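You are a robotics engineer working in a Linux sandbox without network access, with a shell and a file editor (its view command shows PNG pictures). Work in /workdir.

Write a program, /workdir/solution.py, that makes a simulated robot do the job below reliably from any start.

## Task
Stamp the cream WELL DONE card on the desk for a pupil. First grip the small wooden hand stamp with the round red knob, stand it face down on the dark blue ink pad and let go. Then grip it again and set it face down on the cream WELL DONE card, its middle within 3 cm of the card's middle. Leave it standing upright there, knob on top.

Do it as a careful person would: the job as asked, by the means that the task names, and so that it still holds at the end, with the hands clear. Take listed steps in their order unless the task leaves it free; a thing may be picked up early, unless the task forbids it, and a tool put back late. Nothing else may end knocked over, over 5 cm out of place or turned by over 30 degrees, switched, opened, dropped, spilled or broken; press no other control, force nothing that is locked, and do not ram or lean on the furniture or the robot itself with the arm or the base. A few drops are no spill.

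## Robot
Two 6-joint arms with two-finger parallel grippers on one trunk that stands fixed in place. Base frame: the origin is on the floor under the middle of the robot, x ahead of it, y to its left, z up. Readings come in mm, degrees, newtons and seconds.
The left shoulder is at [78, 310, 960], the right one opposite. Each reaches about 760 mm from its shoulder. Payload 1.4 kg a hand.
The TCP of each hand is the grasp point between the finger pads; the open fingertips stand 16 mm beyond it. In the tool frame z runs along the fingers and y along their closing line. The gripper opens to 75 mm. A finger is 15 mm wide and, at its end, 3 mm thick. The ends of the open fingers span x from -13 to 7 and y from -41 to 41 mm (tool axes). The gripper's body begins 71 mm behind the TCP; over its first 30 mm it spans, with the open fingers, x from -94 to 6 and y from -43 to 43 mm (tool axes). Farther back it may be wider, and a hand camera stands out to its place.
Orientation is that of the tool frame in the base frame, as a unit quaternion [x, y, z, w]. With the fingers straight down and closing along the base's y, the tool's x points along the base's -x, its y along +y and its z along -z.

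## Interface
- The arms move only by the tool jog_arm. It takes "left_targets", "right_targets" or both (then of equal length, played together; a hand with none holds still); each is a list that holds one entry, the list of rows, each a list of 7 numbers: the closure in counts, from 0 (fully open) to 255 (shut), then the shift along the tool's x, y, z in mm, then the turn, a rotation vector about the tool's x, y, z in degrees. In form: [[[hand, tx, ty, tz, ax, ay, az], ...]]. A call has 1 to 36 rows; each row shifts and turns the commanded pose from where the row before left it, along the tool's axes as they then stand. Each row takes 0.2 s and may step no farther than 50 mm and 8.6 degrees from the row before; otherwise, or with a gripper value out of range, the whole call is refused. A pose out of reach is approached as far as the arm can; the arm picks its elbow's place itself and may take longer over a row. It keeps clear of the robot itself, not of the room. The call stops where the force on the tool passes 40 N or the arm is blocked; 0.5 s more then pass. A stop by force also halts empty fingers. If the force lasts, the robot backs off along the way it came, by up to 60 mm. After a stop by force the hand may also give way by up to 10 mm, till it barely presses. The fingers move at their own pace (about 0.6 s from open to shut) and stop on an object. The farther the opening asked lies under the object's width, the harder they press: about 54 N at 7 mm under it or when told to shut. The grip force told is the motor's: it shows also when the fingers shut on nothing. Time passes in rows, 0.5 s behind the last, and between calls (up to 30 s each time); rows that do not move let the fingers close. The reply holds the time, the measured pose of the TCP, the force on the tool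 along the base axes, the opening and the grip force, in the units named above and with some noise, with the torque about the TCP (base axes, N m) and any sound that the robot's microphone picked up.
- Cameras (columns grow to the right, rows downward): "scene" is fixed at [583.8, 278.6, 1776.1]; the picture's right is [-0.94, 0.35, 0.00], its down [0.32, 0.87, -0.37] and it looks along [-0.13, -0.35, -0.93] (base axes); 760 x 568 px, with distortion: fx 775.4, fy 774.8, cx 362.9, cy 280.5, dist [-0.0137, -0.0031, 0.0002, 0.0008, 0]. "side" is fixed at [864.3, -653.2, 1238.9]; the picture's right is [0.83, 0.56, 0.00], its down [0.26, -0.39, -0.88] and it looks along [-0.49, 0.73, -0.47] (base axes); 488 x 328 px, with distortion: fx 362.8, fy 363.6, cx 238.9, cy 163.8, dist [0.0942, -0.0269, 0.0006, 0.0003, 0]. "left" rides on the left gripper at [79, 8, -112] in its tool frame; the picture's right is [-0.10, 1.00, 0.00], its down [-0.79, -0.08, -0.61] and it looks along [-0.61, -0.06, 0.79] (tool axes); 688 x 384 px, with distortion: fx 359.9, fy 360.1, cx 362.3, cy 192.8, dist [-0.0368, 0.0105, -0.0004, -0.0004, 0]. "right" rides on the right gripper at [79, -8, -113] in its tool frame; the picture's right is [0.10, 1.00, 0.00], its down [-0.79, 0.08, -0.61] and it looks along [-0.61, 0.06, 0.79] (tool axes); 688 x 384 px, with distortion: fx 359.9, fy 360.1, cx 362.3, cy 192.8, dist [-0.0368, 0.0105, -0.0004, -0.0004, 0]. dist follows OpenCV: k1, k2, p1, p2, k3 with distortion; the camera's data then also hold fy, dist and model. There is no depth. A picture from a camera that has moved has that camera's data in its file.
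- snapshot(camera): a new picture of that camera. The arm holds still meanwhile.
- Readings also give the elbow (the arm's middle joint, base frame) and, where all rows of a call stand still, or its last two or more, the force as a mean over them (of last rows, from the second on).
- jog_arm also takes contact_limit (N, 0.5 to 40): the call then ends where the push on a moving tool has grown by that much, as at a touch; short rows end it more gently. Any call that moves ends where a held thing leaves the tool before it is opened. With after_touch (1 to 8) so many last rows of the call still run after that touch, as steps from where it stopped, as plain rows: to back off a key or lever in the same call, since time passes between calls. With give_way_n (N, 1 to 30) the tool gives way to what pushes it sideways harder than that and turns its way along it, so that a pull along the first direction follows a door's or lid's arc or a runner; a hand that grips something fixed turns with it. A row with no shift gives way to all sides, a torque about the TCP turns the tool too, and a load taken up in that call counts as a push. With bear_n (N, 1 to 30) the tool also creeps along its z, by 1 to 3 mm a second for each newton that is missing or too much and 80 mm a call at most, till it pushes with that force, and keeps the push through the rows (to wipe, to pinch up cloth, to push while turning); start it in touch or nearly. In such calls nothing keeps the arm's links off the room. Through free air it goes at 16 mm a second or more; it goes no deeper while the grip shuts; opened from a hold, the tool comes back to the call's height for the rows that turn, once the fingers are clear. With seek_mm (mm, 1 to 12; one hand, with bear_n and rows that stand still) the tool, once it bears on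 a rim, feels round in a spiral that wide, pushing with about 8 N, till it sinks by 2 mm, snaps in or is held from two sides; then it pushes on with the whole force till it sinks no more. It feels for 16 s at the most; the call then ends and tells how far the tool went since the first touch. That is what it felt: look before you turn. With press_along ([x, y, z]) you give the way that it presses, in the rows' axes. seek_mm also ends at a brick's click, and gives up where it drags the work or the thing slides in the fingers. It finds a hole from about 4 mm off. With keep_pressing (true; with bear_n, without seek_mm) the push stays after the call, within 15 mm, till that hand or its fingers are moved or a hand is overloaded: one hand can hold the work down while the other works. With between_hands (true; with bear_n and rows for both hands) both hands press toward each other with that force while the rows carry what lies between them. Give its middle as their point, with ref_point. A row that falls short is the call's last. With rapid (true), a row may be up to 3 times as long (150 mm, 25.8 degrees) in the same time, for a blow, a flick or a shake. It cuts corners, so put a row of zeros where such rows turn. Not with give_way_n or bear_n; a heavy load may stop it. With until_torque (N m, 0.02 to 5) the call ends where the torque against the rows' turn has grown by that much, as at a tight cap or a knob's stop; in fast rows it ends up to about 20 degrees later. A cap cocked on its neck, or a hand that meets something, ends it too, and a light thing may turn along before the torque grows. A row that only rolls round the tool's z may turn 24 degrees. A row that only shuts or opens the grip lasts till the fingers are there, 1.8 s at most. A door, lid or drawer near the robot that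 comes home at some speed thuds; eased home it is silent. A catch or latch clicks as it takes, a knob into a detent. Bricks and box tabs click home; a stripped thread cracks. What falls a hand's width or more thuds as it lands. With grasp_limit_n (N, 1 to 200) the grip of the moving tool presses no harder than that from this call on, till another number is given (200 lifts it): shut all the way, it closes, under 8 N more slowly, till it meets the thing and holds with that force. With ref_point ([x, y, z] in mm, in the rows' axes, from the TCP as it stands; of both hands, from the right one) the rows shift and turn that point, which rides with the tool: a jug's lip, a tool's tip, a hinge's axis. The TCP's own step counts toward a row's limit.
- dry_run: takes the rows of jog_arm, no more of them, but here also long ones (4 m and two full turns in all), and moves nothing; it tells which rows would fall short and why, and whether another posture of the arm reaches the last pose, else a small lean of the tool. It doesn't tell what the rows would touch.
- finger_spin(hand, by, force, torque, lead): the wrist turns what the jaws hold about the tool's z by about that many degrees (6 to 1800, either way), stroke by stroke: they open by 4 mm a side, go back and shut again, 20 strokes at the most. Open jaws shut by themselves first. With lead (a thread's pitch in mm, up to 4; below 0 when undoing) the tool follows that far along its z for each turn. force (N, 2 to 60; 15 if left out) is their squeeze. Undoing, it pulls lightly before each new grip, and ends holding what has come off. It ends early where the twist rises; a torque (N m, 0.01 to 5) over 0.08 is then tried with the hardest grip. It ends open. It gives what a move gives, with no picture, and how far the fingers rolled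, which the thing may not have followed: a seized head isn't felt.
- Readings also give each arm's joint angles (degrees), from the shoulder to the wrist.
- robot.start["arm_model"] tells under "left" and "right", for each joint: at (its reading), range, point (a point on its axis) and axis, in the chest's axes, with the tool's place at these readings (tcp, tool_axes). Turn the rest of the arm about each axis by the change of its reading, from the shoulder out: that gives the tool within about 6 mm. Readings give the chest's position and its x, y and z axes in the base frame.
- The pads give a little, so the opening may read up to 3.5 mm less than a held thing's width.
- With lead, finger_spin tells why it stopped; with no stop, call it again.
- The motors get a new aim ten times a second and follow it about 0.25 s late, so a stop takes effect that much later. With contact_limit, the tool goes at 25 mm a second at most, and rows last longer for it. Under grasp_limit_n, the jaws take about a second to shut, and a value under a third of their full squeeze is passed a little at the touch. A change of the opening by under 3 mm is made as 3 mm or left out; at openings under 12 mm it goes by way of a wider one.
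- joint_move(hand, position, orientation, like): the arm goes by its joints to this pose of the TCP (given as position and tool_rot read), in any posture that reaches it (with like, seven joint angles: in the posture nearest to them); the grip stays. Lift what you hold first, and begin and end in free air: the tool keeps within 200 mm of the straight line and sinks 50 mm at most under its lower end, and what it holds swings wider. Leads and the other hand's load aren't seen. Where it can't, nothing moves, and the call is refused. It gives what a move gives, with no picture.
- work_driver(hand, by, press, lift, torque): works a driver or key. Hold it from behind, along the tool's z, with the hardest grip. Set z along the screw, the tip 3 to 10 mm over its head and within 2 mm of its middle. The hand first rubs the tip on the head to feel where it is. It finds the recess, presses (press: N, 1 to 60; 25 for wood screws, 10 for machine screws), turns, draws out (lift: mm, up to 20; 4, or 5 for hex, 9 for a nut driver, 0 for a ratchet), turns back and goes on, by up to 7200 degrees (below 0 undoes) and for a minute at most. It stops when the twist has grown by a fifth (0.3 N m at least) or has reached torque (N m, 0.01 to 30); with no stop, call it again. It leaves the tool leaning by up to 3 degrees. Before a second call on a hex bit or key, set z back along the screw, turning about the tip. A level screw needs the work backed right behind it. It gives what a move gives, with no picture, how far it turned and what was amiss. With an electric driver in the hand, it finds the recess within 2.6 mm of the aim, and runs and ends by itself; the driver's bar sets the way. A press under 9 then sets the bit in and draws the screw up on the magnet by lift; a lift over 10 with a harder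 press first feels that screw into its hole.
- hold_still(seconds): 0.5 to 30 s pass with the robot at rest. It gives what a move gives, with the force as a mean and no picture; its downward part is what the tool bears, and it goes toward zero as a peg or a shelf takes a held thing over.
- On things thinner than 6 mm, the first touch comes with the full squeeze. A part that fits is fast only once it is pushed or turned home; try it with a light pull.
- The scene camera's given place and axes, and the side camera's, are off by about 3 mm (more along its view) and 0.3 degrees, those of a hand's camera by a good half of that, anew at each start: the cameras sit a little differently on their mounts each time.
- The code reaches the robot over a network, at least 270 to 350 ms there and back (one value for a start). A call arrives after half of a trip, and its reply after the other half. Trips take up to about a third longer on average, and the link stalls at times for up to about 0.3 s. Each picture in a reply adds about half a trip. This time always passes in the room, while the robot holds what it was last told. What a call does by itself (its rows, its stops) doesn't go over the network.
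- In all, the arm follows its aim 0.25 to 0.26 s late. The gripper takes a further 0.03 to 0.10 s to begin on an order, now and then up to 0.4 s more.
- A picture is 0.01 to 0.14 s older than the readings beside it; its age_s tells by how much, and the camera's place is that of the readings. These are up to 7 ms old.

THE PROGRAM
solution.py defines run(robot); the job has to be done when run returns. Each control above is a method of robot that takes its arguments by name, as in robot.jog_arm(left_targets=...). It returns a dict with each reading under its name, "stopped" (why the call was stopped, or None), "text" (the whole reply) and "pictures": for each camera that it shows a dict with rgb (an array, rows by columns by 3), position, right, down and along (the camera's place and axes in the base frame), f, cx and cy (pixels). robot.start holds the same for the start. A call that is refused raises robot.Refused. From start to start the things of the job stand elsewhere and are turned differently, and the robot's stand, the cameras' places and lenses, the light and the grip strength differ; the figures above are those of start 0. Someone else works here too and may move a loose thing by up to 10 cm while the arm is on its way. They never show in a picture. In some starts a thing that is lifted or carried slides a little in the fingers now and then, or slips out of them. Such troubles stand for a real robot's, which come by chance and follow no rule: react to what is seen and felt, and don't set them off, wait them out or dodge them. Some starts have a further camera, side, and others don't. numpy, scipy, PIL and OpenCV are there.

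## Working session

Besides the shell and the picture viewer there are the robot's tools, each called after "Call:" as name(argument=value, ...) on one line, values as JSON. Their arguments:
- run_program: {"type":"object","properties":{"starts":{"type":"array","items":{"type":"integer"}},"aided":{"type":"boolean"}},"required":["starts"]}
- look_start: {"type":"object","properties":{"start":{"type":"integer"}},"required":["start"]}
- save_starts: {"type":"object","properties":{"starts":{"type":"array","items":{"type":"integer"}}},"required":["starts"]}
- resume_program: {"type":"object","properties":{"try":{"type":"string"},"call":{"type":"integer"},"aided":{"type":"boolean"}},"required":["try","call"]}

Start 0 reads:
time_s: 0.0
left_position: [276.6, 443.5, 986.9]
left_tool_rot: [-0.001, 1.0, 0.006, 0.001]
left_force: [-0.1, 1.1, -1.0]
left_ft_torque: [0.01, -0.01, -0.02]
left_finger_gap: 74.9
left_grasp_force: 0.1
left_joint angles: [-28.5, 5.1, 0.0, 97.6, 76.8, 90.5, -28.5]
left_elbow: [98.0, 320.9, 1222.9]
right_position: [293.4, -156.7, 1000.9]
right_tool_rot: [0.0, 1.0, 0.002, -0.003]
right_force: [-0.7, -1.0, 0.1]
right_ft_torque: [0.02, 0.02, 0.01]
right_finger_gap: 74.9
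right_grasp_force: 0.0
right_joint angles: [27.1, 9.1, 0.0, 90.0, 81.1, 89.6, 27.1]
right_elbow: [115.0, -272.0, 1220.8]
chest position: [0.1, 0.0, 960.0]
chest axes: [[1.0, 0.0, 0.0], [0.0, 1.0, 0.0], [0.0, 0.0, 1.0]]
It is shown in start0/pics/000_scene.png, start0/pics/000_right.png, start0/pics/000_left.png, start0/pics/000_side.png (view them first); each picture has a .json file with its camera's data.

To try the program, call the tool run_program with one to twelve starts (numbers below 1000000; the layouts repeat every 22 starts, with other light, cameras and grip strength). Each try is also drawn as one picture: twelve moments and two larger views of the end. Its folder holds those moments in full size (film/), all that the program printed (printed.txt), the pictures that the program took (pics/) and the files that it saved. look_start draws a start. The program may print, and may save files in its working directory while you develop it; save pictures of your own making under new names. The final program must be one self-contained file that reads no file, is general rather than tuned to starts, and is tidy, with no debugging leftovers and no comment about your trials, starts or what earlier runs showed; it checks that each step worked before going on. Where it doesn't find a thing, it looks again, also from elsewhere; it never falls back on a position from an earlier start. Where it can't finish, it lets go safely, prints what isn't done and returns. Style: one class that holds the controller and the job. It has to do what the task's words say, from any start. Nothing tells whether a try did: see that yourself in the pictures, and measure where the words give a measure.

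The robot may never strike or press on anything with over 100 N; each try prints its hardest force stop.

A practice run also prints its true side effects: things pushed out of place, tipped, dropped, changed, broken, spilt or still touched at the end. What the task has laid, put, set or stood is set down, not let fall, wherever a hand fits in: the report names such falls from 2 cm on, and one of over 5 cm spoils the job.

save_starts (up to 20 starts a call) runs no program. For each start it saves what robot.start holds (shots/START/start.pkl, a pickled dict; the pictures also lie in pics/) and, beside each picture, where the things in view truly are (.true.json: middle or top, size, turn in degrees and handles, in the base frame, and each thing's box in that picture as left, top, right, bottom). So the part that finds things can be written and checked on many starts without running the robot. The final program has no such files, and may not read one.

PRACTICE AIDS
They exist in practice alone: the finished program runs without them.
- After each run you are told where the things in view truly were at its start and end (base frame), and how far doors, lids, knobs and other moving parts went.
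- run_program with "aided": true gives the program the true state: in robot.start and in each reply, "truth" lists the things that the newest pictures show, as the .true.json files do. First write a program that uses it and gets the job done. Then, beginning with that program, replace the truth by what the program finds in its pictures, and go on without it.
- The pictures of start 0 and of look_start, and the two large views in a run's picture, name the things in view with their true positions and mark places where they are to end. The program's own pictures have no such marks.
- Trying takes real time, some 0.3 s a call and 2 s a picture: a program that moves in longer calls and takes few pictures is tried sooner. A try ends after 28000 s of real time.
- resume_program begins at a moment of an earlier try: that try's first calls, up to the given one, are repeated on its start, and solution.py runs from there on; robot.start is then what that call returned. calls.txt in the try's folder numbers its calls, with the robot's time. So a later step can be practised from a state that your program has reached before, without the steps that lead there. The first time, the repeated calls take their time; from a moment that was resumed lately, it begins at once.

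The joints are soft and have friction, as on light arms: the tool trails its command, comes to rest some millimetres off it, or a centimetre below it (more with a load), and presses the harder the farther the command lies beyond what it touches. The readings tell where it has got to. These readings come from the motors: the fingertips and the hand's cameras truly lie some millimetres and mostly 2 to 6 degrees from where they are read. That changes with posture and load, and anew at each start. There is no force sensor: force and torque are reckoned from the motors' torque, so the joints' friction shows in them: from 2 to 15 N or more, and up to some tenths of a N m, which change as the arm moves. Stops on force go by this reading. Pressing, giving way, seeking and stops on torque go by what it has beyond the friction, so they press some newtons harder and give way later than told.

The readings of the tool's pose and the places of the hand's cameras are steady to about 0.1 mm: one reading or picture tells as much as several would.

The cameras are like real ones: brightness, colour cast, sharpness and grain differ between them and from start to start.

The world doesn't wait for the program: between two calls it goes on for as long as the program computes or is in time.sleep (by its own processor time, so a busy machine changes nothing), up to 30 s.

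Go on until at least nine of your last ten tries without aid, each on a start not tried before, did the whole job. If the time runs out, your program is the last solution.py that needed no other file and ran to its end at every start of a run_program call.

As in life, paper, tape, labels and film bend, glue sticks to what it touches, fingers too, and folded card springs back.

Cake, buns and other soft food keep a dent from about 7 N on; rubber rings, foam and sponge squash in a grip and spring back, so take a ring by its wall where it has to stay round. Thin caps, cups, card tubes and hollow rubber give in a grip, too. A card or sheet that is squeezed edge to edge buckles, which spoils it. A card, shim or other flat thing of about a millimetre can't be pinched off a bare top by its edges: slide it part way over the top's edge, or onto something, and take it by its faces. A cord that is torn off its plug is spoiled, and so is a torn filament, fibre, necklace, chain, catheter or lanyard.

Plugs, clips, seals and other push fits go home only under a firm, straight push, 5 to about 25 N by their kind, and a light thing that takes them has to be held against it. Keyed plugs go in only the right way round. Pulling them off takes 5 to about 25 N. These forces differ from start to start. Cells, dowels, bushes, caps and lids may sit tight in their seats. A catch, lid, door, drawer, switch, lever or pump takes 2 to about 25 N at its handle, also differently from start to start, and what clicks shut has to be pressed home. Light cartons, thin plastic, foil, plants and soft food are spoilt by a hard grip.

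```bash
cd /workdir; ls -laR . | head -50; cat start0/pics/*.json; nproc; python3 -V
```

```text
.:
total 16
drwxr-xr-x  4 agent agent 4096 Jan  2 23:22 .
drwxr-xr-x 22 root  root  4096 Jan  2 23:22 ..
drwxr-xr-x  2 agent agent 4096 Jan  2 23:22 pics
drwxr-xr-x  3 agent agent 4096 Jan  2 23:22 start0

./pics:
total 8
drwxr-xr-x 2 agent agent 4096 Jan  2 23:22 .
drwxr-xr-x 4 agent agent 4096 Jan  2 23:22 ..

./start0:
total 12
drwxr-xr-x 3 agent agent 4096 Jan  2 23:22 .
drwxr-xr-x 4 agent agent 4096 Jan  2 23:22 ..
drwxr-xr-x 2 agent agent 4096 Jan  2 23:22 pics

./start0/pics:
total 1548
drwxr-xr-x 2 agent agent   4096 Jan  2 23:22 .
drwxr-xr-x 3 agent agent   4096 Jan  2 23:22 ..
-rw-r--r-- 1 agent agent    273 Jan  1  1970 000_left.json
-rw-r--r-- 1 agent agent 342904 Jan  1  1970 000_left.png
-rw-r--r-- 1 agent agent    276 Jan  1  1970 000_right.json
-rw-r--r-- 1 agent agent 315552 Jan  1  1970 000_right.png
-rw-r--r-- 1 agent agent    275 Jan  1  1970 000_scene.json
-rw-r--r-- 1 agent agent 625460 Jan  1  1970 000_scene.png
-rw-r--r-- 1 agent agent    273 Jan  1  1970 000_side.json
-rw-r--r-- 1 agent agent 269449 Jan  1  1970 000_side.png
{"position": [197.8, 449.6, 1099.3], "right": [0.0978, 0.9952, 0.0112], "down": [0.7856, -0.0842, 0.613], "along": [0.611, -0.0512, -0.79], "f": 359.9, "cx": 362.3, "cy": 192.8, "fy": 360.1, "dist": [-0.0368, 0.0105, -0.0004, -0.0004, 0], "model": "radial", "age_s": 0.041}{"position": [214.9, -165.0, 1113.5], "right": [-0.0968, 0.9953, 0.0037], "down": [0.7905, 0.0746, 0.6079], "along": [0.6048, 0.0617, -0.794], "f": 359.9, "cx": 362.3, "cy": 192.8, "fy": 360.1, "dist": [-0.0368, 0.0105, -0.0004, -0.0004, 0], "model": "radial", "age_s": 0.017}{"position": [583.8, 278.6, 1776.1], "right": [-0.9369, 0.3495, 0.0], "down": [0.3243, 0.8692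, -0.3733], "along": [-0.1305, -0.3497, -0.9277], "f": 775.4, "cx": 362.9, "cy": 280.5, "fy": 774.8, "dist": [-0.0137, -0.0031, 0.0002, 0.0008, 0], "model": "radial", "age_s": 0.024}{"position": [864.3, -653.2, 1238.9], "right": [0.8311, 0.5561, 0.0], "down": [0.2619, -0.3914, -0.8822], "along": [-0.4906, 0.7332, -0.471], "f": 362.8, "cx": 238.9, "cy": 163.8, "fy": 363.6, "dist": [0.0942, -0.0269, 0.0006, 0.0003, 0], "model": "radial", "age_s": 0.036}2
Python 3.13.15
```

View /workdir/start0/pics/000_scene.png

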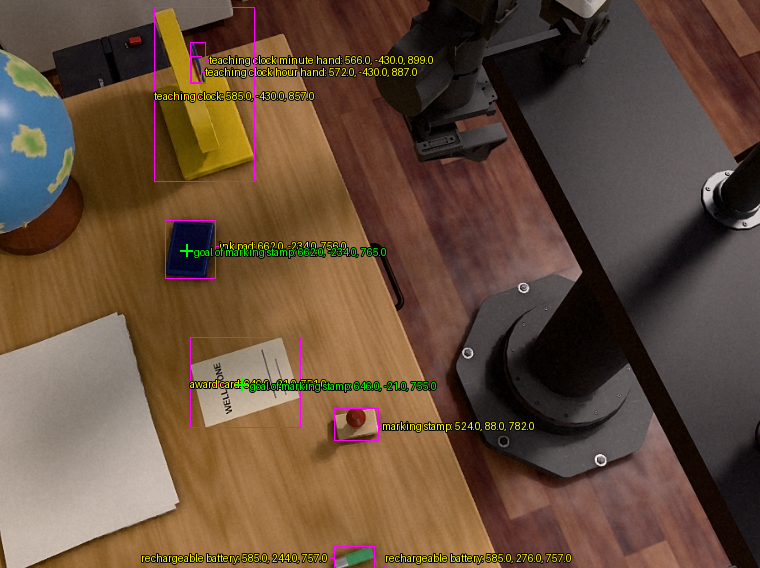

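View /workdir/start0/pics/000_right.png

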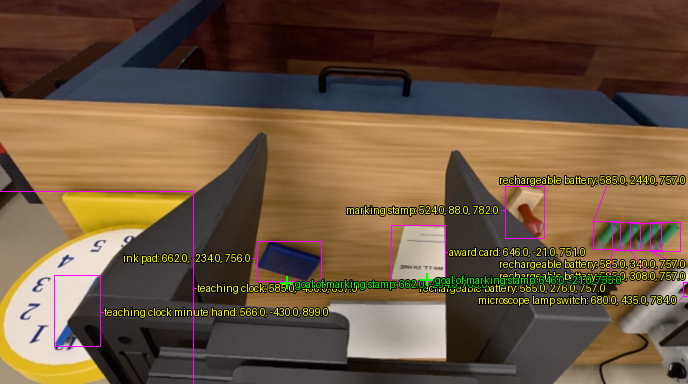

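View /workdir/start0/pics/000_left.png

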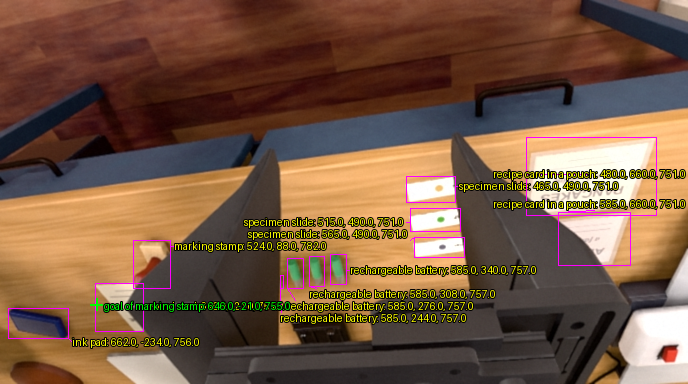

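View /workdir/start0/pics/000_side.png

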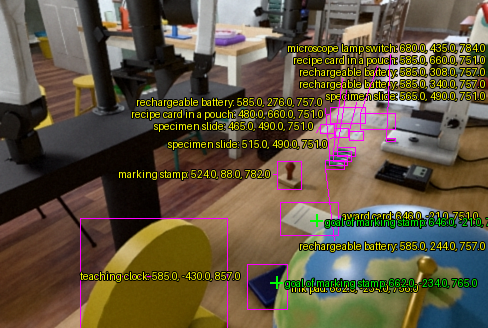

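Call:
save_starts(starts=[0,1,2,3,4,5,6,7,8,9,10,11,12,13,14,15,16,17,18,19])

```text
shots/0: start.pkl, pics/000_scene.true.json, pics/000_right.true.json, pics/000_left.true.json, pics/000_side.true.json
shots/1: start.pkl, pics/000_scene.true.json, pics/000_right.true.json, pics/000_left.true.json, pics/000_side.true.json
shots/2: start.pkl, pics/000_scene.true.json, pics/000_right.true.json, pics/000_left.true.json, pics/000_side.true.json
shots/3: start.pkl, pics/000_scene.true.json, pics/000_right.true.json, pics/000_left.true.json, pics/000_side.true.json
shots/4: start.pkl, pics/000_scene.true.json, pics/000_right.true.json, pics/000_left.true.json, pics/000_side.true.json
shots/5: start.pkl, pics/000_scene.true.json, pics/000_right.true.json, pics/000_left.true.json, pics/000_side.true.json
shots/6: start.pkl, pics/000_scene.true.json, pics/000_right.true.json, pics/000_left.true.json, pics/000_side.true.json
shots/7: start.pkl, pics/000_scene.true.json, pics/000_right.true.json, pics/000_left.true.json, pics/000_side.true.json
shots/8: start.pkl, pics/000_scene.true.json, pics/000_right.true.json, pics/000_left.true.json, pics/000_side.true.json
shots/9: start.pkl, pics/000_scene.true.json, pics/000_right.true.json, pics/000_left.true.json, pics/000_side.true.json
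shots/10: start.pkl, pics/000_scene.true.json, pics/000_right.true.json, pics/000_left.true.json, pics/000_side.true.json
shots/11: start.pkl, pics/000_scene.true.json, pics/000_right.true.json, pics/000_left.true.json, pics/000_side.true.json
shots/12: start.pkl, pics/000_scene.true.json, pics/000_right.true.json, pics/000_left.true.json, pics/000_side.true.json
shots/13: start.pkl, pics/000_scene.true.json, pics/000_right.true.json, pics/000_left.true.json, pics/000_side.true.json
shots/14: start.pkl, pics/000_scene.true.json, pics/000_right.true.json, pics/000_left.true.json, pics/000_side.true.json
shots/15: start.pkl, pics/000_scene.true.json, pics/000_right.true.json, pics/000_left.true.json, pics/000_side.true.json
shots/16: start.pkl, pics/000_scene.true.json, pics/000_right.true.json, pics/000_left.true.json, pics/000_side.true.json
shots/17: start.pkl, pics/000_scene.true.json, pics/000_right.true.json, pics/000_left.true.json, pics/000_side.true.json
shots/18: start.pkl, pics/000_scene.true.json, pics/000_right.true.json, pics/000_left.true.json, pics/000_side.true.json
shots/19: start.pkl, pics/000_scene.true.json, pics/000_right.true.json, pics/000_left.true.json, pics/000_side.true.json
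```

```bash
cd /workdir; ls -R shots | head -40; cat shots/0/pics/*scene*.true.json; cat shots/0/*.true.json
```

```text
shots:
0
1
10
11
12
13
14
15
16
17
18
19
2
3
4
5
6
7
8
9

shots/0:
pics
start.pkl

shots/0/pics:
000_left.json
000_left.png
000_left.true.json
000_right.json
000_right.png
000_right.true.json
000_scene.json
000_scene.png
000_scene.true.json
000_side.json
000_side.png
000_side.true.json

{"time_s": 0.0, "things": [{"name": "marking stamp", "centre": [524.0, 88.0, 782.0], "size": [54.0, 32.0, 64.0], "yaw": 170.0, "tilt": 0, "foot_top_z": [750.0, 814.0], "box": [334, 408, 378, 440]}, {"name": "ink pad", "centre": [662.0, -234.0, 756.0], "size": [85.0, 60.0, 12.0], "yaw": 65.0, "tilt": 0, "foot_top_z": [750.0, 762.0], "box": [165, 220, 215, 278]}, {"name": "award card", "centre": [646.0, -21.0, 751.0], "size": [90.0, 130.0, 2.0], "yaw": -92.0, "tilt": 0, "foot_top_z": [750.0, 752.0], "box": [190, 337, 300, 427]}, {"name": "specimen slide", "centre": [465.0, 490.0, 751.0], "size": [76.0, 26.0, 1.0], "yaw": -87.0, "tilt": 0, "foot_top_z": [750.0, 751.0]}, {"name": "specimen slide", "centre": [515.0, 490.0, 751.0], "size": [76.0, 26.0, 1.0], "yaw": -86.0, "tilt": 0, "foot_top_z": [750.0, 751.0]}, {"name": "specimen slide", "centre": [565.0, 490.0, 751.0], "size": [76.0, 26.0, 1.0], "yaw": -87.0, "tilt": 0, "foot_top_z": [750.0, 751.0]}, {"name": "recipe card in a pouch", "centre": [480.0, 660.0, 751.0], "size": [120.0, 85.0, 2.0], "yaw": -90.0, "tilt": 0, "foot_top_z": [750.0, 752.0]}, {"name": "rechargeable battery", "centre": [585.0, 340.0, 757.0], "size": [50.0, 15.0, 13.0], "yaw": -2.0, "tilt": 0, "foot_top_z": [750.0, 763.0]}, {"name": "rechargeable battery", "centre": [585.0, 308.0, 757.0], "size": [50.0, 15.0, 13.0], "yaw": -5.0, "tilt": 0, "foot_top_z":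 [750.0, 763.0]}, {"name": "teaching clock minute hand", "centre": [566.0, -430.0, 899.0], "handles": [[566.0, -430.0, 927.0]], "moves": "turns", "axis": [1.0, 0.0, 0.0], "pivot": [567.0, -430.0, 865.0], "now": -0.0, "shut_open": [0.0, 360.0], "box": [190, 42, 205, 83]}, {"name": "teaching clock hour hand", "centre": [572.0, -430.0, 887.0], "moves": "turns", "axis": [1.0, 0.0, 0.0], "pivot": [573.0, -430.0, 865.0], "now": 0.0, "shut_open": [0.0, 360.0], "box": [191, 56, 201, 82]}, {"name": "rechargeable battery", "centre": [585.0, 276.0, 757.0], "size": [50.0, 15.0, 13.0], "yaw": -3.0, "tilt": 0, "foot_top_z": [750.0, 763.0], "box": [361, 572, 381, 579]}, {"name": "rechargeable battery", "centre": [585.0, 244.0, 757.0], "size": [50.0, 15.0, 13.0], "yaw": -2.0, "tilt": 0, "foot_top_z": [750.0, 763.0], "box": [334, 546, 374, 571]}, {"name": "teaching clock", "centre": [585.0, -430.0, 857.0], "size": [200.0, 110.0, 215.0], "yaw": -90.0, "tilt": 0, "foot_top_z": [750.0, 965.0], "box": [154, 7, 254, 181]}, {"name": "recipe card in a pouch", "centre": [585.0, 660.0, 751.0], "size": [120.0, 85.0, 2.0], "yaw": -90.0, "tilt": 0, "foot_top_z": [750.0, 752.0]}, {"name": "microscope lamp switch", "centre": [680.0, 435.0, 784.0], "handles": [[678.0, 435.0, 787.0]], "moves": "turns", "axis": [0.0, 1.0, 0.0], "pivot": [680.0, 435.0, 782.0], "now": 0.0, "shut_open": [0.0, 24.0]}]}cat: 'shots/0/*.true.json': No such file or directory
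```

Call:
save_starts(starts=[20,21,22,23,24,25,26,27,28,29,30,31,32,33,34,35,36,37,38,39])

```text
shots/20: start.pkl, pics/000_scene.true.json, pics/000_right.true.json, pics/000_left.true.json, pics/000_side.true.json
shots/21: start.pkl, pics/000_scene.true.json, pics/000_right.true.json, pics/000_left.true.json, pics/000_side.true.json
shots/22: start.pkl, pics/000_scene.true.json, pics/000_right.true.json, pics/000_left.true.json, pics/000_side.true.json
shots/23: start.pkl, pics/000_scene.true.json, pics/000_right.true.json, pics/000_left.true.json, pics/000_side.true.json
shots/24: start.pkl, pics/000_scene.true.json, pics/000_right.true.json, pics/000_left.true.json, pics/000_side.true.json
shots/25: start.pkl, pics/000_scene.true.json, pics/000_right.true.json, pics/000_left.true.json, pics/000_side.true.json
shots/26: start.pkl, pics/000_scene.true.json, pics/000_right.true.json, pics/000_left.true.json, pics/000_side.true.json
shots/27: start.pkl, pics/000_scene.true.json, pics/000_right.true.json, pics/000_left.true.json, pics/000_side.true.json
shots/28: start.pkl, pics/000_scene.true.json, pics/000_right.true.json, pics/000_left.true.json, pics/000_side.true.json
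shots/29: start.pkl, pics/000_scene.true.json, pics/000_right.true.json, pics/000_left.true.json, pics/000_side.true.json
shots/30: start.pkl, pics/000_scene.true.json, pics/000_right.true.json, pics/000_left.true.json, pics/000_side.true.json
shots/31: start.pkl, pics/000_scene.true.json, pics/000_right.true.json, pics/000_left.true.json, pics/000_side.true.json
shots/32: start.pkl, pics/000_scene.true.json, pics/000_right.true.json, pics/000_left.true.json, pics/000_side.true.json
shots/33: start.pkl, pics/000_scene.true.json, pics/000_right.true.json, pics/000_left.true.json, pics/000_side.true.json
shots/34: start.pkl, pics/000_scene.true.json, pics/000_right.true.json, pics/000_left.true.json, pics/000_side.true.json
shots/35: start.pkl, pics/000_scene.true.json, pics/000_right.true.json, pics/000_left.true.json, pics/000_side.true.json
shots/36: start.pkl, pics/000_scene.true.json, pics/000_right.true.json, pics/000_left.true.json, pics/000_side.true.json
shots/37: start.pkl, pics/000_scene.true.json, pics/000_right.true.json, pics/000_left.true.json, pics/000_side.true.json
shots/38: start.pkl, pics/000_scene.true.json, pics/000_right.true.json, pics/000_left.true.json, pics/000_side.true.json
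shots/39: start.pkl, pics/000_scene.true.json, pics/000_right.true.json, pics/000_left.true.json, pics/000_side.true.json
```

```bash
cd /workdir; mkdir -p dev; cat > dev/summ.py <<'E'
import pickle,json,glob,os,numpy as np,sys
for s in sorted(map(int,os.listdir('shots'))):
    d=pickle.load(open(f'shots/{s}/start.pkl','rb'))
    th={}
    for f in glob.glob(f'shots/{s}/pics/*.true.json'):
        for t in json.load(open(f))['things']:
            th[(t['name'],tuple(t['centre']))]=t
    print(s,list(d['pictures']),d['pictures']['scene']['rgb'].shape,np.round(d['pictures']['scene']['position']),round(d['pictures']['scene']['f']),d['left_position'],d['right_position'],d['chest position'])
    for k,t in th.items():
        if t['name'] in('marking stamp','ink pad','award card'): print('    ',t['name'],t['centre'],t['size'],t['yaw'],t['foot_top_z'])
    print('     ',sorted(set(k[0] for k in th)-{'marking stamp','ink pad','award card'}))
E
python3 dev/summ.py; python3 -c "
import pickle
d=pickle.load(open('shots/0/start.pkl','rb'))
for k,v in d.items():
    if k!='pictures': print(k,v)
print({k:v for k,v in d['pictures']['scene'].items() if k!='rgb'})
"
```

```text
0 ['scene', 'right', 'left', 'side'] (568, 760, 3) [ 584.  279. 1776.] 775 [276.6, 443.5, 986.9] [293.4, -156.7, 1000.9] [0.1, 0.0, 960.0]
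     marking stamp [524.0, 88.0, 782.0] [54.0, 32.0, 64.0] 170.0 [750.0, 814.0]
     ink pad [662.0, -234.0, 756.0] [85.0, 60.0, 12.0] 65.0 [750.0, 762.0]
     award card [646.0, -21.0, 751.0] [90.0, 130.0, 2.0] -92.0 [750.0, 752.0]
      ['microscope lamp switch', 'rechargeable battery', 'recipe card in a pouch', 'specimen slide', 'teaching clock', 'teaching clock hour hand', 'teaching clock minute hand']
1 ['scene', 'right', 'left', 'side'] (568, 760, 3) [ 417.   45. 1740.] 572 [261.6, 463.9, 967.1] [312.1, -115.4, 970.7] [-0.0, -0.2, 960.0]
     marking stamp [563.0, 144.0, 782.0] [54.0, 32.0, 64.0] -4.0 [750.0, 814.0]
     ink pad [514.0, -134.0, 756.0] [85.0, 60.0, 12.0] 21.0 [750.0, 762.0]
     award card [498.0, -2.0, 751.0] [90.0, 130.0, 2.0] -83.0 [750.0, 752.0]
      ['microscope lamp switch', 'microscope stage', 'rechargeable battery', 'recipe card in a pouch', 'rock drawer', 'specimen slide', 'teaching clock']
2 ['scene', 'right', 'left', 'side'] (568, 760, 3) [ 216.   66. 1708.] 676 [278.8, 437.9, 969.2] [290.8, -166.6, 1032.0] [0.0, 0.1, 960.1]
     marking stamp [601.0, 35.0, 782.0] [54.0, 32.0, 64.0] 172.0 [750.0, 814.0]
     ink pad [560.0, -161.0, 756.0] [85.0, 60.0, 12.0] -178.0 [750.0, 762.0]
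     award card [570.0, -65.0, 751.0] [90.0, 130.0, 2.0] -90.0 [750.0, 752.0]
      ['microscope lamp switch', 'microscope stage', 'rechargeable battery', 'recipe card in a pouch', 'specimen slide', 'teaching clock hour hand', 'teaching clock minute hand']
3 ['scene', 'right', 'left', 'side'] (568, 760, 3) [ 183.  191. 1726.] 614 [281.1, 436.3, 1013.0] [329.8, -216.3, 970.3] [-0.1, 0.1, 959.9]
     marking stamp [683.0, 35.0, 782.0] [54.0, 32.0, 64.0] 59.0 [750.0, 814.0]
     ink pad [657.0, -83.0, 756.0] [85.0, 60.0, 12.0] -163.0 [750.0, 762.0]
     award card [489.0, -178.0, 751.0] [90.0, 130.0, 2.0] -176.0 [750.0, 752.0]
      ['microscope lamp switch', 'rechargeable battery', 'recipe card in a pouch', 'rock drawer', 'specimen slide', 'teaching clock', 'teaching clock hour hand', 'teaching clock minute hand']
4 ['scene', 'right', 'left', 'side'] (568, 760, 3) [ 370.  370. 1736.] 775 [277.1, 442.9, 967.8] [304.9, -132.3, 970.3] [0.1, 0.1, 959.9]
     marking stamp [549.0, 77.0, 782.0] [54.0, 32.0, 64.0] 7.0 [750.0, 814.0]
     ink pad [557.0, -208.0, 756.0] [85.0, 60.0, 12.0] -33.0 [750.0, 762.0]
     award card [432.0, -23.0, 751.0] [90.0, 130.0, 2.0] -27.0 [750.0, 752.0]
      ['microscope lamp switch', 'rechargeable battery', 'recipe card in a pouch', 'specimen slide', 'teaching clock', 'teaching clock hour hand', 'teaching clock minute hand']
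5 ['scene', 'right', 'left', 'side'] (568, 760, 3) [ 448.  -94. 1684.] 775 [300.3, 151.1, 971.9] [306.2, -128.5, 970.7] [0.1, 0.1, 959.9]
     marking stamp [658.0, 73.0, 782.0] [54.0, 32.0, 64.0] -143.0 [750.0, 814.0]
     ink pad [646.0, -172.0, 756.0] [85.0, 60.0, 12.0] 27.0 [750.0, 762.0]
     award card [474.0, 38.0, 751.0] [90.0, 130.0, 2.0] -115.0 [750.0, 752.0]
      ['first charger spring contact', 'rechargeable battery', 'rock drawer', 'second charger spring contact', 'specimen slide', 'teaching clock', 'teaching clock hour hand', 'teaching clock minute hand']
6 ['scene', 'right', 'left', 'side'] (568, 760, 3) [ 424.  290. 1729.] 775 [269.3, 450.7, 968.4] [298.7, -146.5, 970.2] [-0.1, -0.1, 960.0]
     marking stamp [552.0, 111.0, 782.0] [54.0, 32.0, 64.0] -150.0 [750.0, 814.0]
     ink pad [447.0, -161.0, 756.0] [85.0, 60.0, 12.0] -14.0 [750.0, 762.0]
     award card [394.0, -22.0, 751.0] [90.0, 130.0, 2.0] -66.0 [750.0, 752.0]
      ['microscope lamp switch', 'rechargeable battery', 'recipe card in a pouch', 'specimen slide', 'teaching clock', 'teaching clock hour hand', 'teaching clock minute hand']
7 ['scene', 'right', 'left', 'side'] (568, 760, 3) [ 229.  119. 1708.] 701 [267.6, 457.4, 968.9] [295.4, -155.6, 970.3] [-0.1, 0.0, 960.0]
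     marking stamp [467.0, 108.0, 782.0] [54.0, 32.0, 64.0] -73.0 [750.0, 814.0]
     ink pad [612.0, -99.0, 756.0] [85.0, 60.0, 12.0] 168.0 [750.0, 762.0]
     award card [470.0, -60.0, 751.0] [90.0, 130.0, 2.0] 141.0 [750.0, 752.0]
      ['microscope lamp switch', 'rechargeable battery', 'recipe card in a pouch', 'rock drawer', 'specimen slide', 'teaching clock', 'teaching clock hour hand', 'teaching clock minute hand']
8 ['scene', 'right', 'left', 'side'] (568, 760, 3) [ 626.  281. 1772.] 775 [261.8, 471.2, 969.4] [300.7, -143.2, 970.3] [0.1, -0.0, 960.0]
     marking stamp [584.0, 214.0, 782.0] [54.0, 32.0, 64.0] -122.0 [750.0, 814.0]
     ink pad [600.0, -190.0, 756.0] [85.0, 60.0, 12.0] 123.0 [750.0, 762.0]
     award card [623.0, 10.0, 751.0] [90.0, 130.0, 2.0] 18.0 [750.0, 752.0]
      ['microscope lamp switch', 'rechargeable battery', 'recipe card in a pouch', 'rock drawer', 'specimen slide', 'teaching clock', 'teaching clock hour hand', 'teaching clock minute hand']
9 ['scene', 'right', 'left', 'side'] (568, 760, 3) [ 239.  312. 1719.] 775 [255.9, 472.2, 992.9] [316.9, -102.2, 970.5] [0.0, 0.1, 960.1]
     marking stamp [629.0, 180.0, 782.0] [54.0, 32.0, 64.0] 28.0 [750.0, 814.0]
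     ink pad [601.0, -105.0, 756.0] [85.0, 60.0, 12.0] 105.0 [750.0, 762.0]
     award card [467.0, -4.0, 751.0] [90.0, 130.0, 2.0] 35.0 [750.0, 752.0]
      ['microscope lamp switch', 'rechargeable battery', 'recipe card in a pouch', 'rock drawer', 'specimen slide', 'teaching clock', 'teaching clock hour hand', 'teaching clock minute hand']
10 ['scene', 'right', 'left', 'side'] (568, 760, 3) [ 569.   77. 1658.] 775 [314.6, 107.3, 971.2] [286.7, -170.0, 1008.7] [0.0, -0.1, 960.1]
     marking stamp [553.0, 21.0, 782.0] [54.0, 32.0, 64.0] 174.0 [750.0, 814.0]
     ink pad [618.0, -163.0, 756.0] [85.0, 60.0, 12.0] 82.0 [750.0, 762.0]
     award card [406.0, -82.0, 751.0] [90.0, 130.0, 2.0] -32.0 [750.0, 752.0]
      ['battery charger', 'first charger spring contact', 'rechargeable battery', 'rock drawer', 'second charger spring contact', 'specimen slide', 'teaching clock', 'teaching clock hour hand', 'teaching clock minute hand']
11 ['scene', 'right', 'left', 'side'] (568, 760, 3) [ 277.  198. 1771.] 775 [274.9, 444.5, 995.8] [294.6, -155.3, 970.6] [0.1, -0.1, 959.9]
     marking stamp [487.0, 112.0, 782.0] [54.0, 32.0, 64.0] -88.0 [750.0, 814.0]
     ink pad [571.0, -195.0, 756.0] [85.0, 60.0, 12.0] 77.0 [750.0, 762.0]
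     award card [448.0, -38.0, 751.0] [90.0, 130.0, 2.0] -53.0 [750.0, 752.0]
      ['microscope lamp switch', 'rechargeable battery', 'recipe card in a pouch', 'rock drawer', 'specimen slide', 'teaching clock', 'teaching clock hour hand', 'teaching clock minute hand']
12 ['scene', 'right', 'left', 'side'] (568, 760, 3) [ 227.   14. 1640.] 648 [280.6, 179.6, 1016.6] [304.7, -133.7, 970.2] [0.0, 0.1, 959.9]
     marking stamp [615.0, 219.0, 782.0] [54.0, 32.0, 64.0] 173.0 [750.0, 814.0]
     ink pad [626.0, -40.0, 756.0] [85.0, 60.0, 12.0] 94.0 [750.0, 762.0]
     award card [491.0, -64.0, 751.0] [90.0, 130.0, 2.0] 4.0 [750.0, 752.0]
      ['first charger spring contact', 'rechargeable battery', 'rock drawer', 'second charger spring contact', 'teaching clock', 'teaching clock hour hand', 'teaching clock minute hand']
13 ['scene', 'right', 'left', 'side'] (568, 760, 3) [ 262.  131. 1739.] 688 [266.7, 456.8, 1013.9] [288.8, -166.8, 993.1] [0.1, -0.1, 960.0]
     marking stamp [654.0, 85.0, 782.0] [54.0, 32.0, 64.0] -69.0 [750.0, 814.0]
     ink pad [638.0, -149.0, 756.0] [85.0, 60.0, 12.0] 179.0 [750.0, 762.0]
     award card [523.0, 18.0, 751.0] [90.0, 130.0, 2.0] -146.0 [750.0, 752.0]
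      ['microscope lamp switch', 'rechargeable battery', 'recipe card in a pouch', 'rock drawer', 'specimen slide', 'teaching clock', 'teaching clock minute hand']
14 ['scene', 'right', 'left', 'side'] (568, 760, 3) [ 286.  375. 1701.] 775 [253.8, 475.4, 970.0] [320.6, -89.0, 970.8] [0.2, -0.2, 960.0]
     marking stamp [515.0, 167.0, 782.0] [54.0, 32.0, 64.0] -118.0 [750.0, 814.0]
     ink pad [500.0, -72.0, 756.0] [85.0, 60.0, 12.0] 25.0 [750.0, 762.0]
     award card [633.0, -2.0, 751.0] [90.0, 130.0, 2.0] -2.0 [750.0, 752.0]
      ['microscope lamp switch', 'rechargeable battery', 'recipe card in a pouch', 'rock drawer', 'specimen slide', 'teaching clock', 'teaching clock hour hand', 'teaching clock minute hand']
15 ['scene', 'right', 'left', 'side'] (568, 760, 3) [ 536.   14. 1768.] 561 [270.3, 449.3, 969.2] [301.3, -142.1, 970.5] [-0.1, -0.1, 959.9]
     marking stamp [676.0, 99.0, 782.0] [54.0, 32.0, 64.0] -118.0 [750.0, 814.0]
     ink pad [604.0, -176.0, 756.0] [85.0, 60.0, 12.0] 103.0 [750.0, 762.0]
     award card [503.0, -19.0, 751.0] [90.0, 130.0, 2.0] 72.0 [750.0, 752.0]
      ['microscope lamp switch', 'rechargeable battery', 'recipe card in a pouch', 'specimen slide', 'teaching clock', 'teaching clock hour hand', 'teaching clock minute hand']
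16 ['scene', 'right', 'left', 'side'] (568, 760, 3) [ 254.  335. 1742.] 775 [295.1, 410.4, 966.6] [313.6, -238.8, 1017.1] [0.1, -0.0, 960.0]
     marking stamp [652.0, -51.0, 782.0] [54.0, 32.0, 64.0] 80.0 [750.0, 814.0]
     ink pad [638.0, -287.0, 756.0] [85.0, 60.0, 12.0] 164.0 [750.0, 762.0]
     award card [435.0, -84.0, 751.0] [90.0, 130.0, 2.0] 54.0 [750.0, 752.0]
      ['microscope lamp switch', 'rechargeable battery', 'recipe card in a pouch', 'specimen slide', 'teaching clock', 'teaching clock hour hand', 'teaching clock minute hand']
17 ['scene', 'right', 'left', 'side'] (568, 760, 3) [ 177.  172. 1721.] 775 [243.5, 483.6, 970.0] [314.6, -109.0, 970.9] [0.1, -0.0, 959.8]
     marking stamp [709.0, 188.0, 782.0] [54.0, 32.0, 64.0] 100.0 [750.0, 814.0]
     ink pad [640.0, -72.0, 756.0] [85.0, 60.0, 12.0] 50.0 [750.0, 762.0]
     award card [571.0, 106.0, 751.0] [90.0, 130.0, 2.0] -43.0 [750.0, 752.0]
      ['rechargeable battery', 'recipe card in a pouch', 'rock drawer', 'specimen slide', 'teaching clock', 'teaching clock hour hand', 'teaching clock minute hand']
18 ['scene', 'right', 'left', 'side'] (568, 760, 3) [ 512.  -45. 1734.] 692 [312.9, 115.0, 972.1] [300.5, -141.4, 969.9] [-0.1, 0.0, 959.9]
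     marking stamp [466.0, -7.0, 782.0] [54.0, 32.0, 64.0] -160.0 [750.0, 814.0]
     ink pad [620.0, -254.0, 756.0] [85.0, 60.0, 12.0] -92.0 [750.0, 762.0]
     award card [601.0, 46.0, 751.0] [90.0, 130.0, 2.0] 123.0 [750.0, 752.0]
      ['first charger spring contact', 'rechargeable battery', 'rock drawer', 'second charger spring contact', 'specimen slide', 'teaching clock', 'teaching clock hour hand', 'teaching clock minute hand']
19 ['scene', 'right', 'left', 'side'] (568, 760, 3) [ 448.  -16. 1652.] 692 [339.1, 203.5, 969.9] [266.0, -63.4, 1005.1] [-0.1, -0.1, 960.2]
     marking stamp [616.0, 171.0, 782.0] [54.0, 32.0, 64.0] 141.0 [750.0, 814.0]
     ink pad [609.0, -92.0, 756.0] [85.0, 60.0, 12.0] -161.0 [750.0, 762.0]
     award card [545.0, 52.0, 751.0] [90.0, 130.0, 2.0] -161.0 [750.0, 752.0]
      ['first charger spring contact', 'rechargeable battery', 'second charger spring contact', 'specimen slide', 'teaching clock minute hand']
20 ['scene', 'right', 'left', 'side'] (568, 760, 3) [ 398.   93. 1725.] 550 [243.0, 489.2, 969.8] [253.4, -97.9, 1023.4] [0.0, 0.0, 960.0]
     marking stamp [485.0, 215.0, 782.0] [54.0, 32.0, 64.0] 178.0 [750.0, 814.0]
     ink pad [589.0, -27.0, 756.0] [85.0, 60.0, 12.0] -114.0 [750.0, 762.0]
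     award card [405.0, -11.0, 751.0] [90.0, 130.0, 2.0] 122.0 [750.0, 752.0]
      ['microscope lamp switch', 'rechargeable battery', 'recipe card in a pouch', 'specimen slide', 'teaching clock', 'teaching clock hour hand', 'teaching clock minute hand']
21 ['scene', 'right', 'left', 'side'] (568, 760, 3) [ 433.  354. 1724.] 775 [254.0, 474.0, 1012.7] [310.9, -117.3, 970.4] [0.1, 0.1, 959.8]
     marking stamp [545.0, 220.0, 782.0] [54.0, 32.0, 64.0] 27.0 [750.0, 814.0]
     ink pad [469.0, -144.0, 756.0] [85.0, 60.0, 12.0] -63.0 [750.0, 762.0]
     award card [452.0, 0.0, 751.0] [90.0, 130.0, 2.0] -153.0 [750.0, 752.0]
      ['microscope lamp switch', 'rechargeable battery', 'recipe card in a pouch', 'rock drawer', 'specimen slide', 'teaching clock', 'teaching clock hour hand', 'teaching clock minute hand']
22 ['scene', 'right', 'left', 'side'] (568, 760, 3) [ 674.  243. 1768.] 775 [276.1, 444.7, 968.4] [297.8, -147.6, 970.0] [0.1, 0.1, 960.1]
     marking stamp [524.0, 88.0, 782.0] [54.0, 32.0, 64.0] 170.0 [750.0, 814.0]
     ink pad [662.0, -234.0, 756.0] [85.0, 60.0, 12.0] 65.0 [750.0, 762.0]
     award card [646.0, -21.0, 751.0] [90.0, 130.0, 2.0] -92.0 [750.0, 752.0]
      ['microscope lamp switch', 'rechargeable battery', 'recipe card in a pouch', 'specimen slide', 'teaching clock', 'teaching clock hour hand', 'teaching clock minute hand']
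23 ['scene', 'right', 'left', 'side'] (568, 760, 3) [ 442.   32. 1739.] 598 [263.0, 465.4, 966.7] [302.1, -139.8, 1014.6] [0.1, 0.2, 960.1]
     marking stamp [563.0, 144.0, 782.0] [54.0, 32.0, 64.0] -4.0 [750.0, 814.0]
     ink pad [514.0, -134.0, 756.0] [85.0, 60.0, 12.0] 21.0 [750.0, 762.0]
     award card [498.0, -2.0, 751.0] [90.0, 130.0, 2.0] -83.0 [750.0, 752.0]
      ['microscope lamp switch', 'rechargeable battery', 'recipe card in a pouch', 'specimen slide', 'teaching clock', 'teaching clock hour hand', 'teaching clock minute hand']
24 ['scene', 'right', 'left', 'side'] (568, 760, 3) [ 304.  -92. 1712.] 697 [279.1, 437.8, 968.8] [338.3, -203.0, 970.6] [0.1, -0.2, 960.1]
     marking stamp [601.0, 35.0, 782.0] [54.0, 32.0, 64.0] 172.0 [750.0, 814.0]
     ink pad [560.0, -161.0, 756.0] [85.0, 60.0, 12.0] -178.0 [750.0, 762.0]
     award card [570.0, -65.0, 751.0] [90.0, 130.0, 2.0] -90.0 [750.0, 752.0]
      ['microscope lamp switch', 'rechargeable battery', 'recipe card in a pouch', 'rock drawer', 'specimen slide', 'teaching clock', 'teaching clock hour hand', 'teaching clock minute hand']
25 ['scene', 'right', 'left', 'side'] (568, 760, 3) [ 596. -188. 1657.] 775 [317.2, 107.8, 970.3] [330.2, -215.9, 970.5] [0.0, -0.1, 960.2]
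     marking stamp [683.0, 35.0, 782.0] [54.0, 32.0, 64.0] 59.0 [750.0, 814.0]
     ink pad [657.0, -83.0, 756.0] [85.0, 60.0, 12.0] -163.0 [750.0, 762.0]
     award card [489.0, -178.0, 751.0] [90.0, 130.0, 2.0] -176.0 [750.0, 752.0]
      ['first charger spring contact', 'rechargeable battery', 'rock drawer', 'second charger spring contact', 'specimen slide', 'teaching clock', 'teaching clock hour hand', 'teaching clock minute hand']
26 ['scene', 'right', 'left', 'side'] (568, 760, 3) [ 241.  155. 1766.] 646 [277.2, 443.0, 968.2] [286.3, -170.5, 1032.2] [-0.2, -0.1, 960.2]
     marking stamp [549.0, 77.0, 782.0] [54.0, 32.0, 64.0] 7.0 [750.0, 814.0]
     ink pad [557.0, -208.0, 756.0] [85.0, 60.0, 12.0] -33.0 [750.0, 762.0]
     award card [432.0, -23.0, 751.0] [90.0, 130.0, 2.0] -27.0 [750.0, 752.0]
      ['microscope lamp switch', 'rechargeable battery', 'recipe card in a pouch', 'specimen slide', 'teaching clock', 'teaching clock hour hand', 'teaching clock minute hand']
27 ['scene', 'right', 'left', 'side'] (568, 760, 3) [ 411.  -33. 1679.] 582 [322.4, 92.7, 971.8] [306.7, -124.7, 970.2] [0.1, -0.2, 960.0]
     marking stamp [658.0, 73.0, 782.0] [54.0, 32.0, 64.0] -143.0 [750.0, 814.0]
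     ink pad [646.0, -172.0, 756.0] [85.0, 60.0, 12.0] 27.0 [750.0, 762.0]
     award card [474.0, 38.0, 751.0] [90.0, 130.0, 2.0] -115.0 [750.0, 752.0]
      ['first charger spring contact', 'rechargeable battery', 'rock drawer', 'second charger spring contact', 'teaching clock', 'teaching clock hour hand', 'teaching clock minute hand']
28 ['scene', 'right', 'left', 'side'] (568, 760, 3) [ 133.   76. 1706.] 669 [269.5, 451.1, 1015.2] [365.5, -217.8, 970.3] [-0.0, -0.1, 959.9]
     marking stamp [552.0, 111.0, 782.0] [54.0, 32.0, 64.0] -150.0 [750.0, 814.0]
     ink pad [447.0, -161.0, 756.0] [85.0, 60.0, 12.0] -14.0 [750.0, 762.0]
     award card [394.0, -22.0, 751.0] [90.0, 130.0, 2.0] -66.0 [750.0, 752.0]
      ['microscope lamp switch', 'rechargeable battery', 'recipe card in a pouch', 'rock drawer', 'specimen slide', 'teaching clock', 'teaching clock hour hand', 'teaching clock minute hand']
29 ['scene', 'right', 'left', 'side'] (568, 760, 3) [ 210.  168. 1711.] 771 [267.5, 457.3, 969.2] [313.7, -115.2, 970.8] [-0.3, -0.1, 960.1]
     marking stamp [467.0, 108.0, 782.0] [54.0, 32.0, 64.0] -73.0 [750.0, 814.0]
     ink pad [612.0, -99.0, 756.0] [85.0, 60.0, 12.0] 168.0 [750.0, 762.0]
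     award card [470.0, -60.0, 751.0] [90.0, 130.0, 2.0] 141.0 [750.0, 752.0]
      ['microscope lamp switch', 'rechargeable battery', 'recipe card in a pouch', 'rock drawer', 'specimen slide', 'teaching clock', 'teaching clock hour hand', 'teaching clock minute hand']
30 ['scene', 'right', 'left', 'side'] (568, 760, 3) [ 366. -134. 1756.] 687 [260.3, 467.9, 968.8] [320.8, -95.8, 970.7] [0.0, -0.0, 959.9]
     marking stamp [584.0, 214.0, 782.0] [54.0, 32.0, 64.0] -122.0 [750.0, 814.0]
     ink pad [600.0, -190.0, 756.0] [85.0, 60.0, 12.0] 123.0 [750.0, 762.0]
     award card [623.0, 10.0, 751.0] [90.0, 130.0, 2.0] 18.0 [750.0, 752.0]
      ['microscope lamp switch', 'rechargeable battery', 'recipe card in a pouch', 'rock drawer', 'specimen slide', 'teaching clock', 'teaching clock hour hand', 'teaching clock minute hand']
31 ['scene', 'right', 'left', 'side'] (568, 760, 3) [ 109.  149. 1688.] 698 [254.6, 469.1, 1012.4] [310.6, -132.5, 974.1] [-0.0, -0.0, 960.1]
     marking stamp [629.0, 180.0, 782.0] [54.0, 32.0, 64.0] 28.0 [750.0, 814.0]
     ink pad [601.0, -105.0, 756.0] [85.0, 60.0, 12.0] 105.0 [750.0, 762.0]
     award card [467.0, -4.0, 751.0] [90.0, 130.0, 2.0] 35.0 [750.0, 752.0]
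      ['microscope lamp switch', 'rechargeable battery', 'recipe card in a pouch', 'rock drawer', 'specimen slide', 'teaching clock', 'teaching clock hour hand', 'teaching clock minute hand']
32 ['scene', 'right', 'left', 'side'] (568, 760, 3) [ 644.  226. 1741.] 775 [283.2, 432.8, 1012.8] [287.3, -169.0, 1027.9] [-0.0, -0.1, 960.1]
     marking stamp [553.0, 21.0, 782.0] [54.0, 32.0, 64.0] 174.0 [750.0, 814.0]
     ink pad [618.0, -163.0, 756.0] [85.0, 60.0, 12.0] 82.0 [750.0, 762.0]
     award card [406.0, -82.0, 751.0] [90.0, 130.0, 2.0] -32.0 [750.0, 752.0]
      ['microscope lamp switch', 'microscope stage', 'rechargeable battery', 'recipe card in a pouch', 'specimen slide', 'teaching clock hour hand', 'teaching clock minute hand']
33 ['scene', 'right', 'left', 'side'] (568, 760, 3) [ 210.  161. 1762.] 775 [274.5, 445.2, 992.2] [294.9, -156.8, 970.2] [0.1, -0.0, 960.0]
     marking stamp [487.0, 112.0, 782.0] [54.0, 32.0, 64.0] -88.0 [750.0, 814.0]
     ink pad [571.0, -195.0, 756.0] [85.0, 60.0, 12.0] 77.0 [750.0, 762.0]
     award card [448.0, -38.0, 751.0] [90.0, 130.0, 2.0] -53.0 [750.0, 752.0]
      ['microscope lamp switch', 'rechargeable battery', 'recipe card in a pouch', 'specimen slide', 'teaching clock', 'teaching clock hour hand', 'teaching clock minute hand']
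34 ['scene', 'right', 'left', 'side'] (568, 760, 3) [ 123.  148. 1675.] 708 [251.4, 475.9, 968.8] [316.9, -102.8, 970.8] [0.0, -0.0, 960.0]
     marking stamp [615.0, 219.0, 782.0] [54.0, 32.0, 64.0] 173.0 [750.0, 814.0]
     ink pad [626.0, -40.0, 756.0] [85.0, 60.0, 12.0] 94.0 [750.0, 762.0]
     award card [491.0, -64.0, 751.0] [90.0, 130.0, 2.0] 4.0 [750.0, 752.0]
      ['microscope lamp switch', 'rechargeable battery', 'recipe card in a pouch', 'rock drawer', 'specimen slide', 'teaching clock', 'teaching clock hour hand', 'teaching clock minute hand']
35 ['scene', 'right', 'left', 'side'] (568, 760, 3) [ 409.   39. 1758.] 683 [265.3, 455.5, 1009.8] [294.4, -155.2, 1020.9] [-0.1, -0.1, 960.2]
     marking stamp [654.0, 85.0, 782.0] [54.0, 32.0, 64.0] -69.0 [750.0, 814.0]
     ink pad [638.0, -149.0, 756.0] [85.0, 60.0, 12.0] 179.0 [750.0, 762.0]
     award card [523.0, 18.0, 751.0] [90.0, 130.0, 2.0] -146.0 [750.0, 752.0]
      ['microscope lamp switch', 'rechargeable battery', 'recipe card in a pouch', 'specimen slide', 'teaching clock', 'teaching clock minute hand']
36 ['scene', 'right', 'left', 'side'] (568, 760, 3) [ 471.  407. 1713.] 775 [253.3, 474.9, 970.5] [320.8, -96.2, 970.9] [-0.1, -0.0, 959.9]
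     marking stamp [515.0, 167.0, 782.0] [54.0, 32.0, 64.0] -118.0 [750.0, 814.0]
     ink pad [500.0, -72.0, 756.0] [85.0, 60.0, 12.0] 25.0 [750.0, 762.0]
     award card [633.0, -2.0, 751.0] [90.0, 130.0, 2.0] -2.0 [750.0, 752.0]
      ['microscope lamp switch', 'rechargeable battery', 'recipe card in a pouch', 'rock drawer', 'specimen slide', 'teaching clock', 'teaching clock hour hand', 'teaching clock minute hand']
37 ['scene', 'right', 'left', 'side'] (568, 760, 3) [ 541. -272. 1651.] 775 [307.1, 127.4, 971.1] [303.3, -138.5, 970.5] [-0.2, 0.1, 959.9]
     marking stamp [676.0, 99.0, 782.0] [54.0, 32.0, 64.0] -118.0 [750.0, 814.0]
     ink pad [604.0, -176.0, 756.0] [85.0, 60.0, 12.0] 103.0 [750.0, 762.0]
     award card [503.0, -19.0, 751.0] [90.0, 130.0, 2.0] 72.0 [750.0, 752.0]
      ['first charger spring contact', 'rechargeable battery', 'rock drawer', 'second charger spring contact', 'specimen slide', 'teaching clock', 'teaching clock hour hand', 'teaching clock minute hand']
38 ['scene', 'right', 'left', 'side'] (568, 760, 3) [ 334. -134. 1695.] 594 [264.2, 66.4, 970.7] [326.6, -220.3, 970.1] [-0.1, 0.0, 960.0]
     marking stamp [652.0, -51.0, 782.0] [54.0, 32.0, 64.0] 80.0 [750.0, 814.0]
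     ink pad [638.0, -287.0, 756.0] [85.0, 60.0, 12.0] 164.0 [750.0, 762.0]
     award card [435.0, -84.0, 751.0] [90.0, 130.0, 2.0] 54.0 [750.0, 752.0]
      ['rechargeable battery', 'rock drawer', 'teaching clock', 'teaching clock hour hand', 'teaching clock minute hand']
39 ['scene', 'right', 'left', 'side'] (568, 760, 3) [ 389.  -42. 1741.] 708 [244.1, 483.4, 969.3] [268.4, -53.1, 970.8] [-0.1, -0.1, 960.1]
     marking stamp [709.0, 188.0, 782.0] [54.0, 32.0, 64.0] 100.0 [750.0, 814.0]
     ink pad [640.0, -72.0, 756.0] [85.0, 60.0, 12.0] 50.0 [750.0, 762.0]
     award card [571.0, 106.0, 751.0] [90.0, 130.0, 2.0] -43.0 [750.0, 752.0]
      ['rechargeable battery', 'recipe card in a pouch', 'specimen slide', 'teaching clock hour hand', 'teaching clock minute hand']
stopped None
text time_s: 0.0
left_position: [276.6, 443.5, 986.9]
left_tool_rot: [-0.001, 1.0, 0.006, 0.001]
left_force: [-0.1, 1.1, -1.0]
left_ft_torque: [0.01, -0.01, -0.02]
left_finger_gap: 74.9
left_grasp_force: 0.1
left_joint angles: [-28.5, 5.1, 0.0, 97.6, 76.8, 90.5, -28.5]
left_elbow: [98.0, 320.9, 1222.9]
right_position: [293.4, -156.7, 1000.9]
right_tool_rot: [0.0, 1.0, 0.002, -0.003]
right_force: [-0.7, -1.0, 0.1]
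right_ft_torque: [0.02, 0.02, 0.01]
right_finger_gap: 74.9
right_grasp_force: 0.0
right_joint angles: [27.1, 9.1, 0.0, 90.0, 81.1, 89.6, 27.1]
right_elbow: [115.0, -272.0, 1220.8]
chest position: [0.1, 0.0, 960.0]
chest axes: [[1.0, 0.0, 0.0], [0.0, 1.0, 0.0], [0.0, 0.0, 1.0]]
time_s 0.0
left_position [276.6, 443.5, 986.9]
left_tool_rot [-0.001, 1.0, 0.006, 0.001]
left_force [-0.1, 1.1, -1.0]
left_ft_torque [0.01, -0.01, -0.02]
left_finger_gap 74.9
left_grasp_force 0.1
left_joint angles [-28.5, 5.1, 0.0, 97.6, 76.8, 90.5, -28.5]
left_elbow [98.0, 320.9, 1222.9]
right_position [293.4, -156.7, 1000.9]
right_tool_rot [0.0, 1.0, 0.002, -0.003]
right_force [-0.7, -1.0, 0.1]
right_ft_torque [0.02, 0.02, 0.01]
right_finger_gap 74.9
right_grasp_force 0.0
right_joint angles [27.1, 9.1, 0.0, 90.0, 81.1, 89.6, 27.1]
right_elbow [115.0, -272.0, 1220.8]
chest position [0.1, 0.0, 960.0]
chest axes [[1.0, 0.0, 0.0], [0.0, 1.0, 0.0], [0.0, 0.0, 1.0]]
arm_model {'left': {'at': [-28.53, 5.15, 0.0, 97.6, 76.85, 90.53, -28.48], 'range': [[-148.0, 173.0], [-88.0, 118.0], [0.0, 0.0], [2.0, 175.0], [-88.0, 88.0], [2.0, 178.0], [-118.0, 118.0]], 'point': [[60.0, 300.0, -40.9], [77.6, 309.5, 0.0], [77.6, 309.5, 0.0], [98.4, 320.8, 262.9], [320.0, 441.3, 267.4], [355.1, 460.4, 193.7], [320.5, 442.0, 158.1]], 'axis': [[0.0, 0.0, -1.0], [-0.4776, 0.8786, 0.0], [0.0, 0.0, 0.0], [-0.4776, 0.8786, 0.0], [-0.4776, 0.8786, 0.0], [0.8786, 0.4776, 0.0072], [-0.0018, -0.0116, 0.9999]], 'slides': [False, False, False, False, False, False, False], 'tcp': [276.7, 443.5, 27.0], 'tool_axes': [[-1.0, -0.0009, -0.0018], [-0.0009, 0.9999, 0.0116], [0.0018, 0.0116, -0.9999]]}, 'right': {'at': [27.15, 9.11, 0.0, 90.04, 81.05, 89.64, 27.12], 'range': [[-148.0, 173.0], [-88.0, 118.0], [0.0, 0.0], [2.0, 175.0], [-88.0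, 88.0], [2.0, 178.0], [-118.0, 118.0]], 'point': [[60.0, -300.0, -40.9], [77.8, -290.9, 0.0], [77.8, -290.9, 0.0], [115.0, -271.8, 260.7], [338.7, -157.1, 281.0], [373.6, -139.2, 206.8], [338.3, -157.1, 171.7]], 'axis': [[0.0, 0.0, 1.0], [-0.4563, 0.8898, 0.0], [0.0, 0.0, 0.0], [-0.4563, 0.8898, 0.0], [-0.4563, 0.8898, 0.0], [-0.8898, -0.4563, 0.0035], [-0.006, 0.004, -1.0]], 'slides': [False, False, False, False, False, False, False], 'tcp': [293.5, -156.6, 40.9], 'tool_axes': [[-1.0, -0.0005, 0.006], [-0.0005, 1.0, 0.004], [-0.006, 0.004, -1.0]]}}
{'position': array([ 583.8,  278.6, 1776.1]), 'right': array([-0.9369,  0.3495,  0.    ]), 'down': array([ 0.3243,  0.8692, -0.3733]), 'along': array([-0.1305, -0.3497, -0.9277]), 'f': 775.4, 'cx': 362.9, 'cy': 280.5, 'fy': 774.8, 'dist': array([-0.0137, -0.0031,  0.0002,  0.0008,  0.    ]), 'model': 'radial', 'age_s': 0.024}
```

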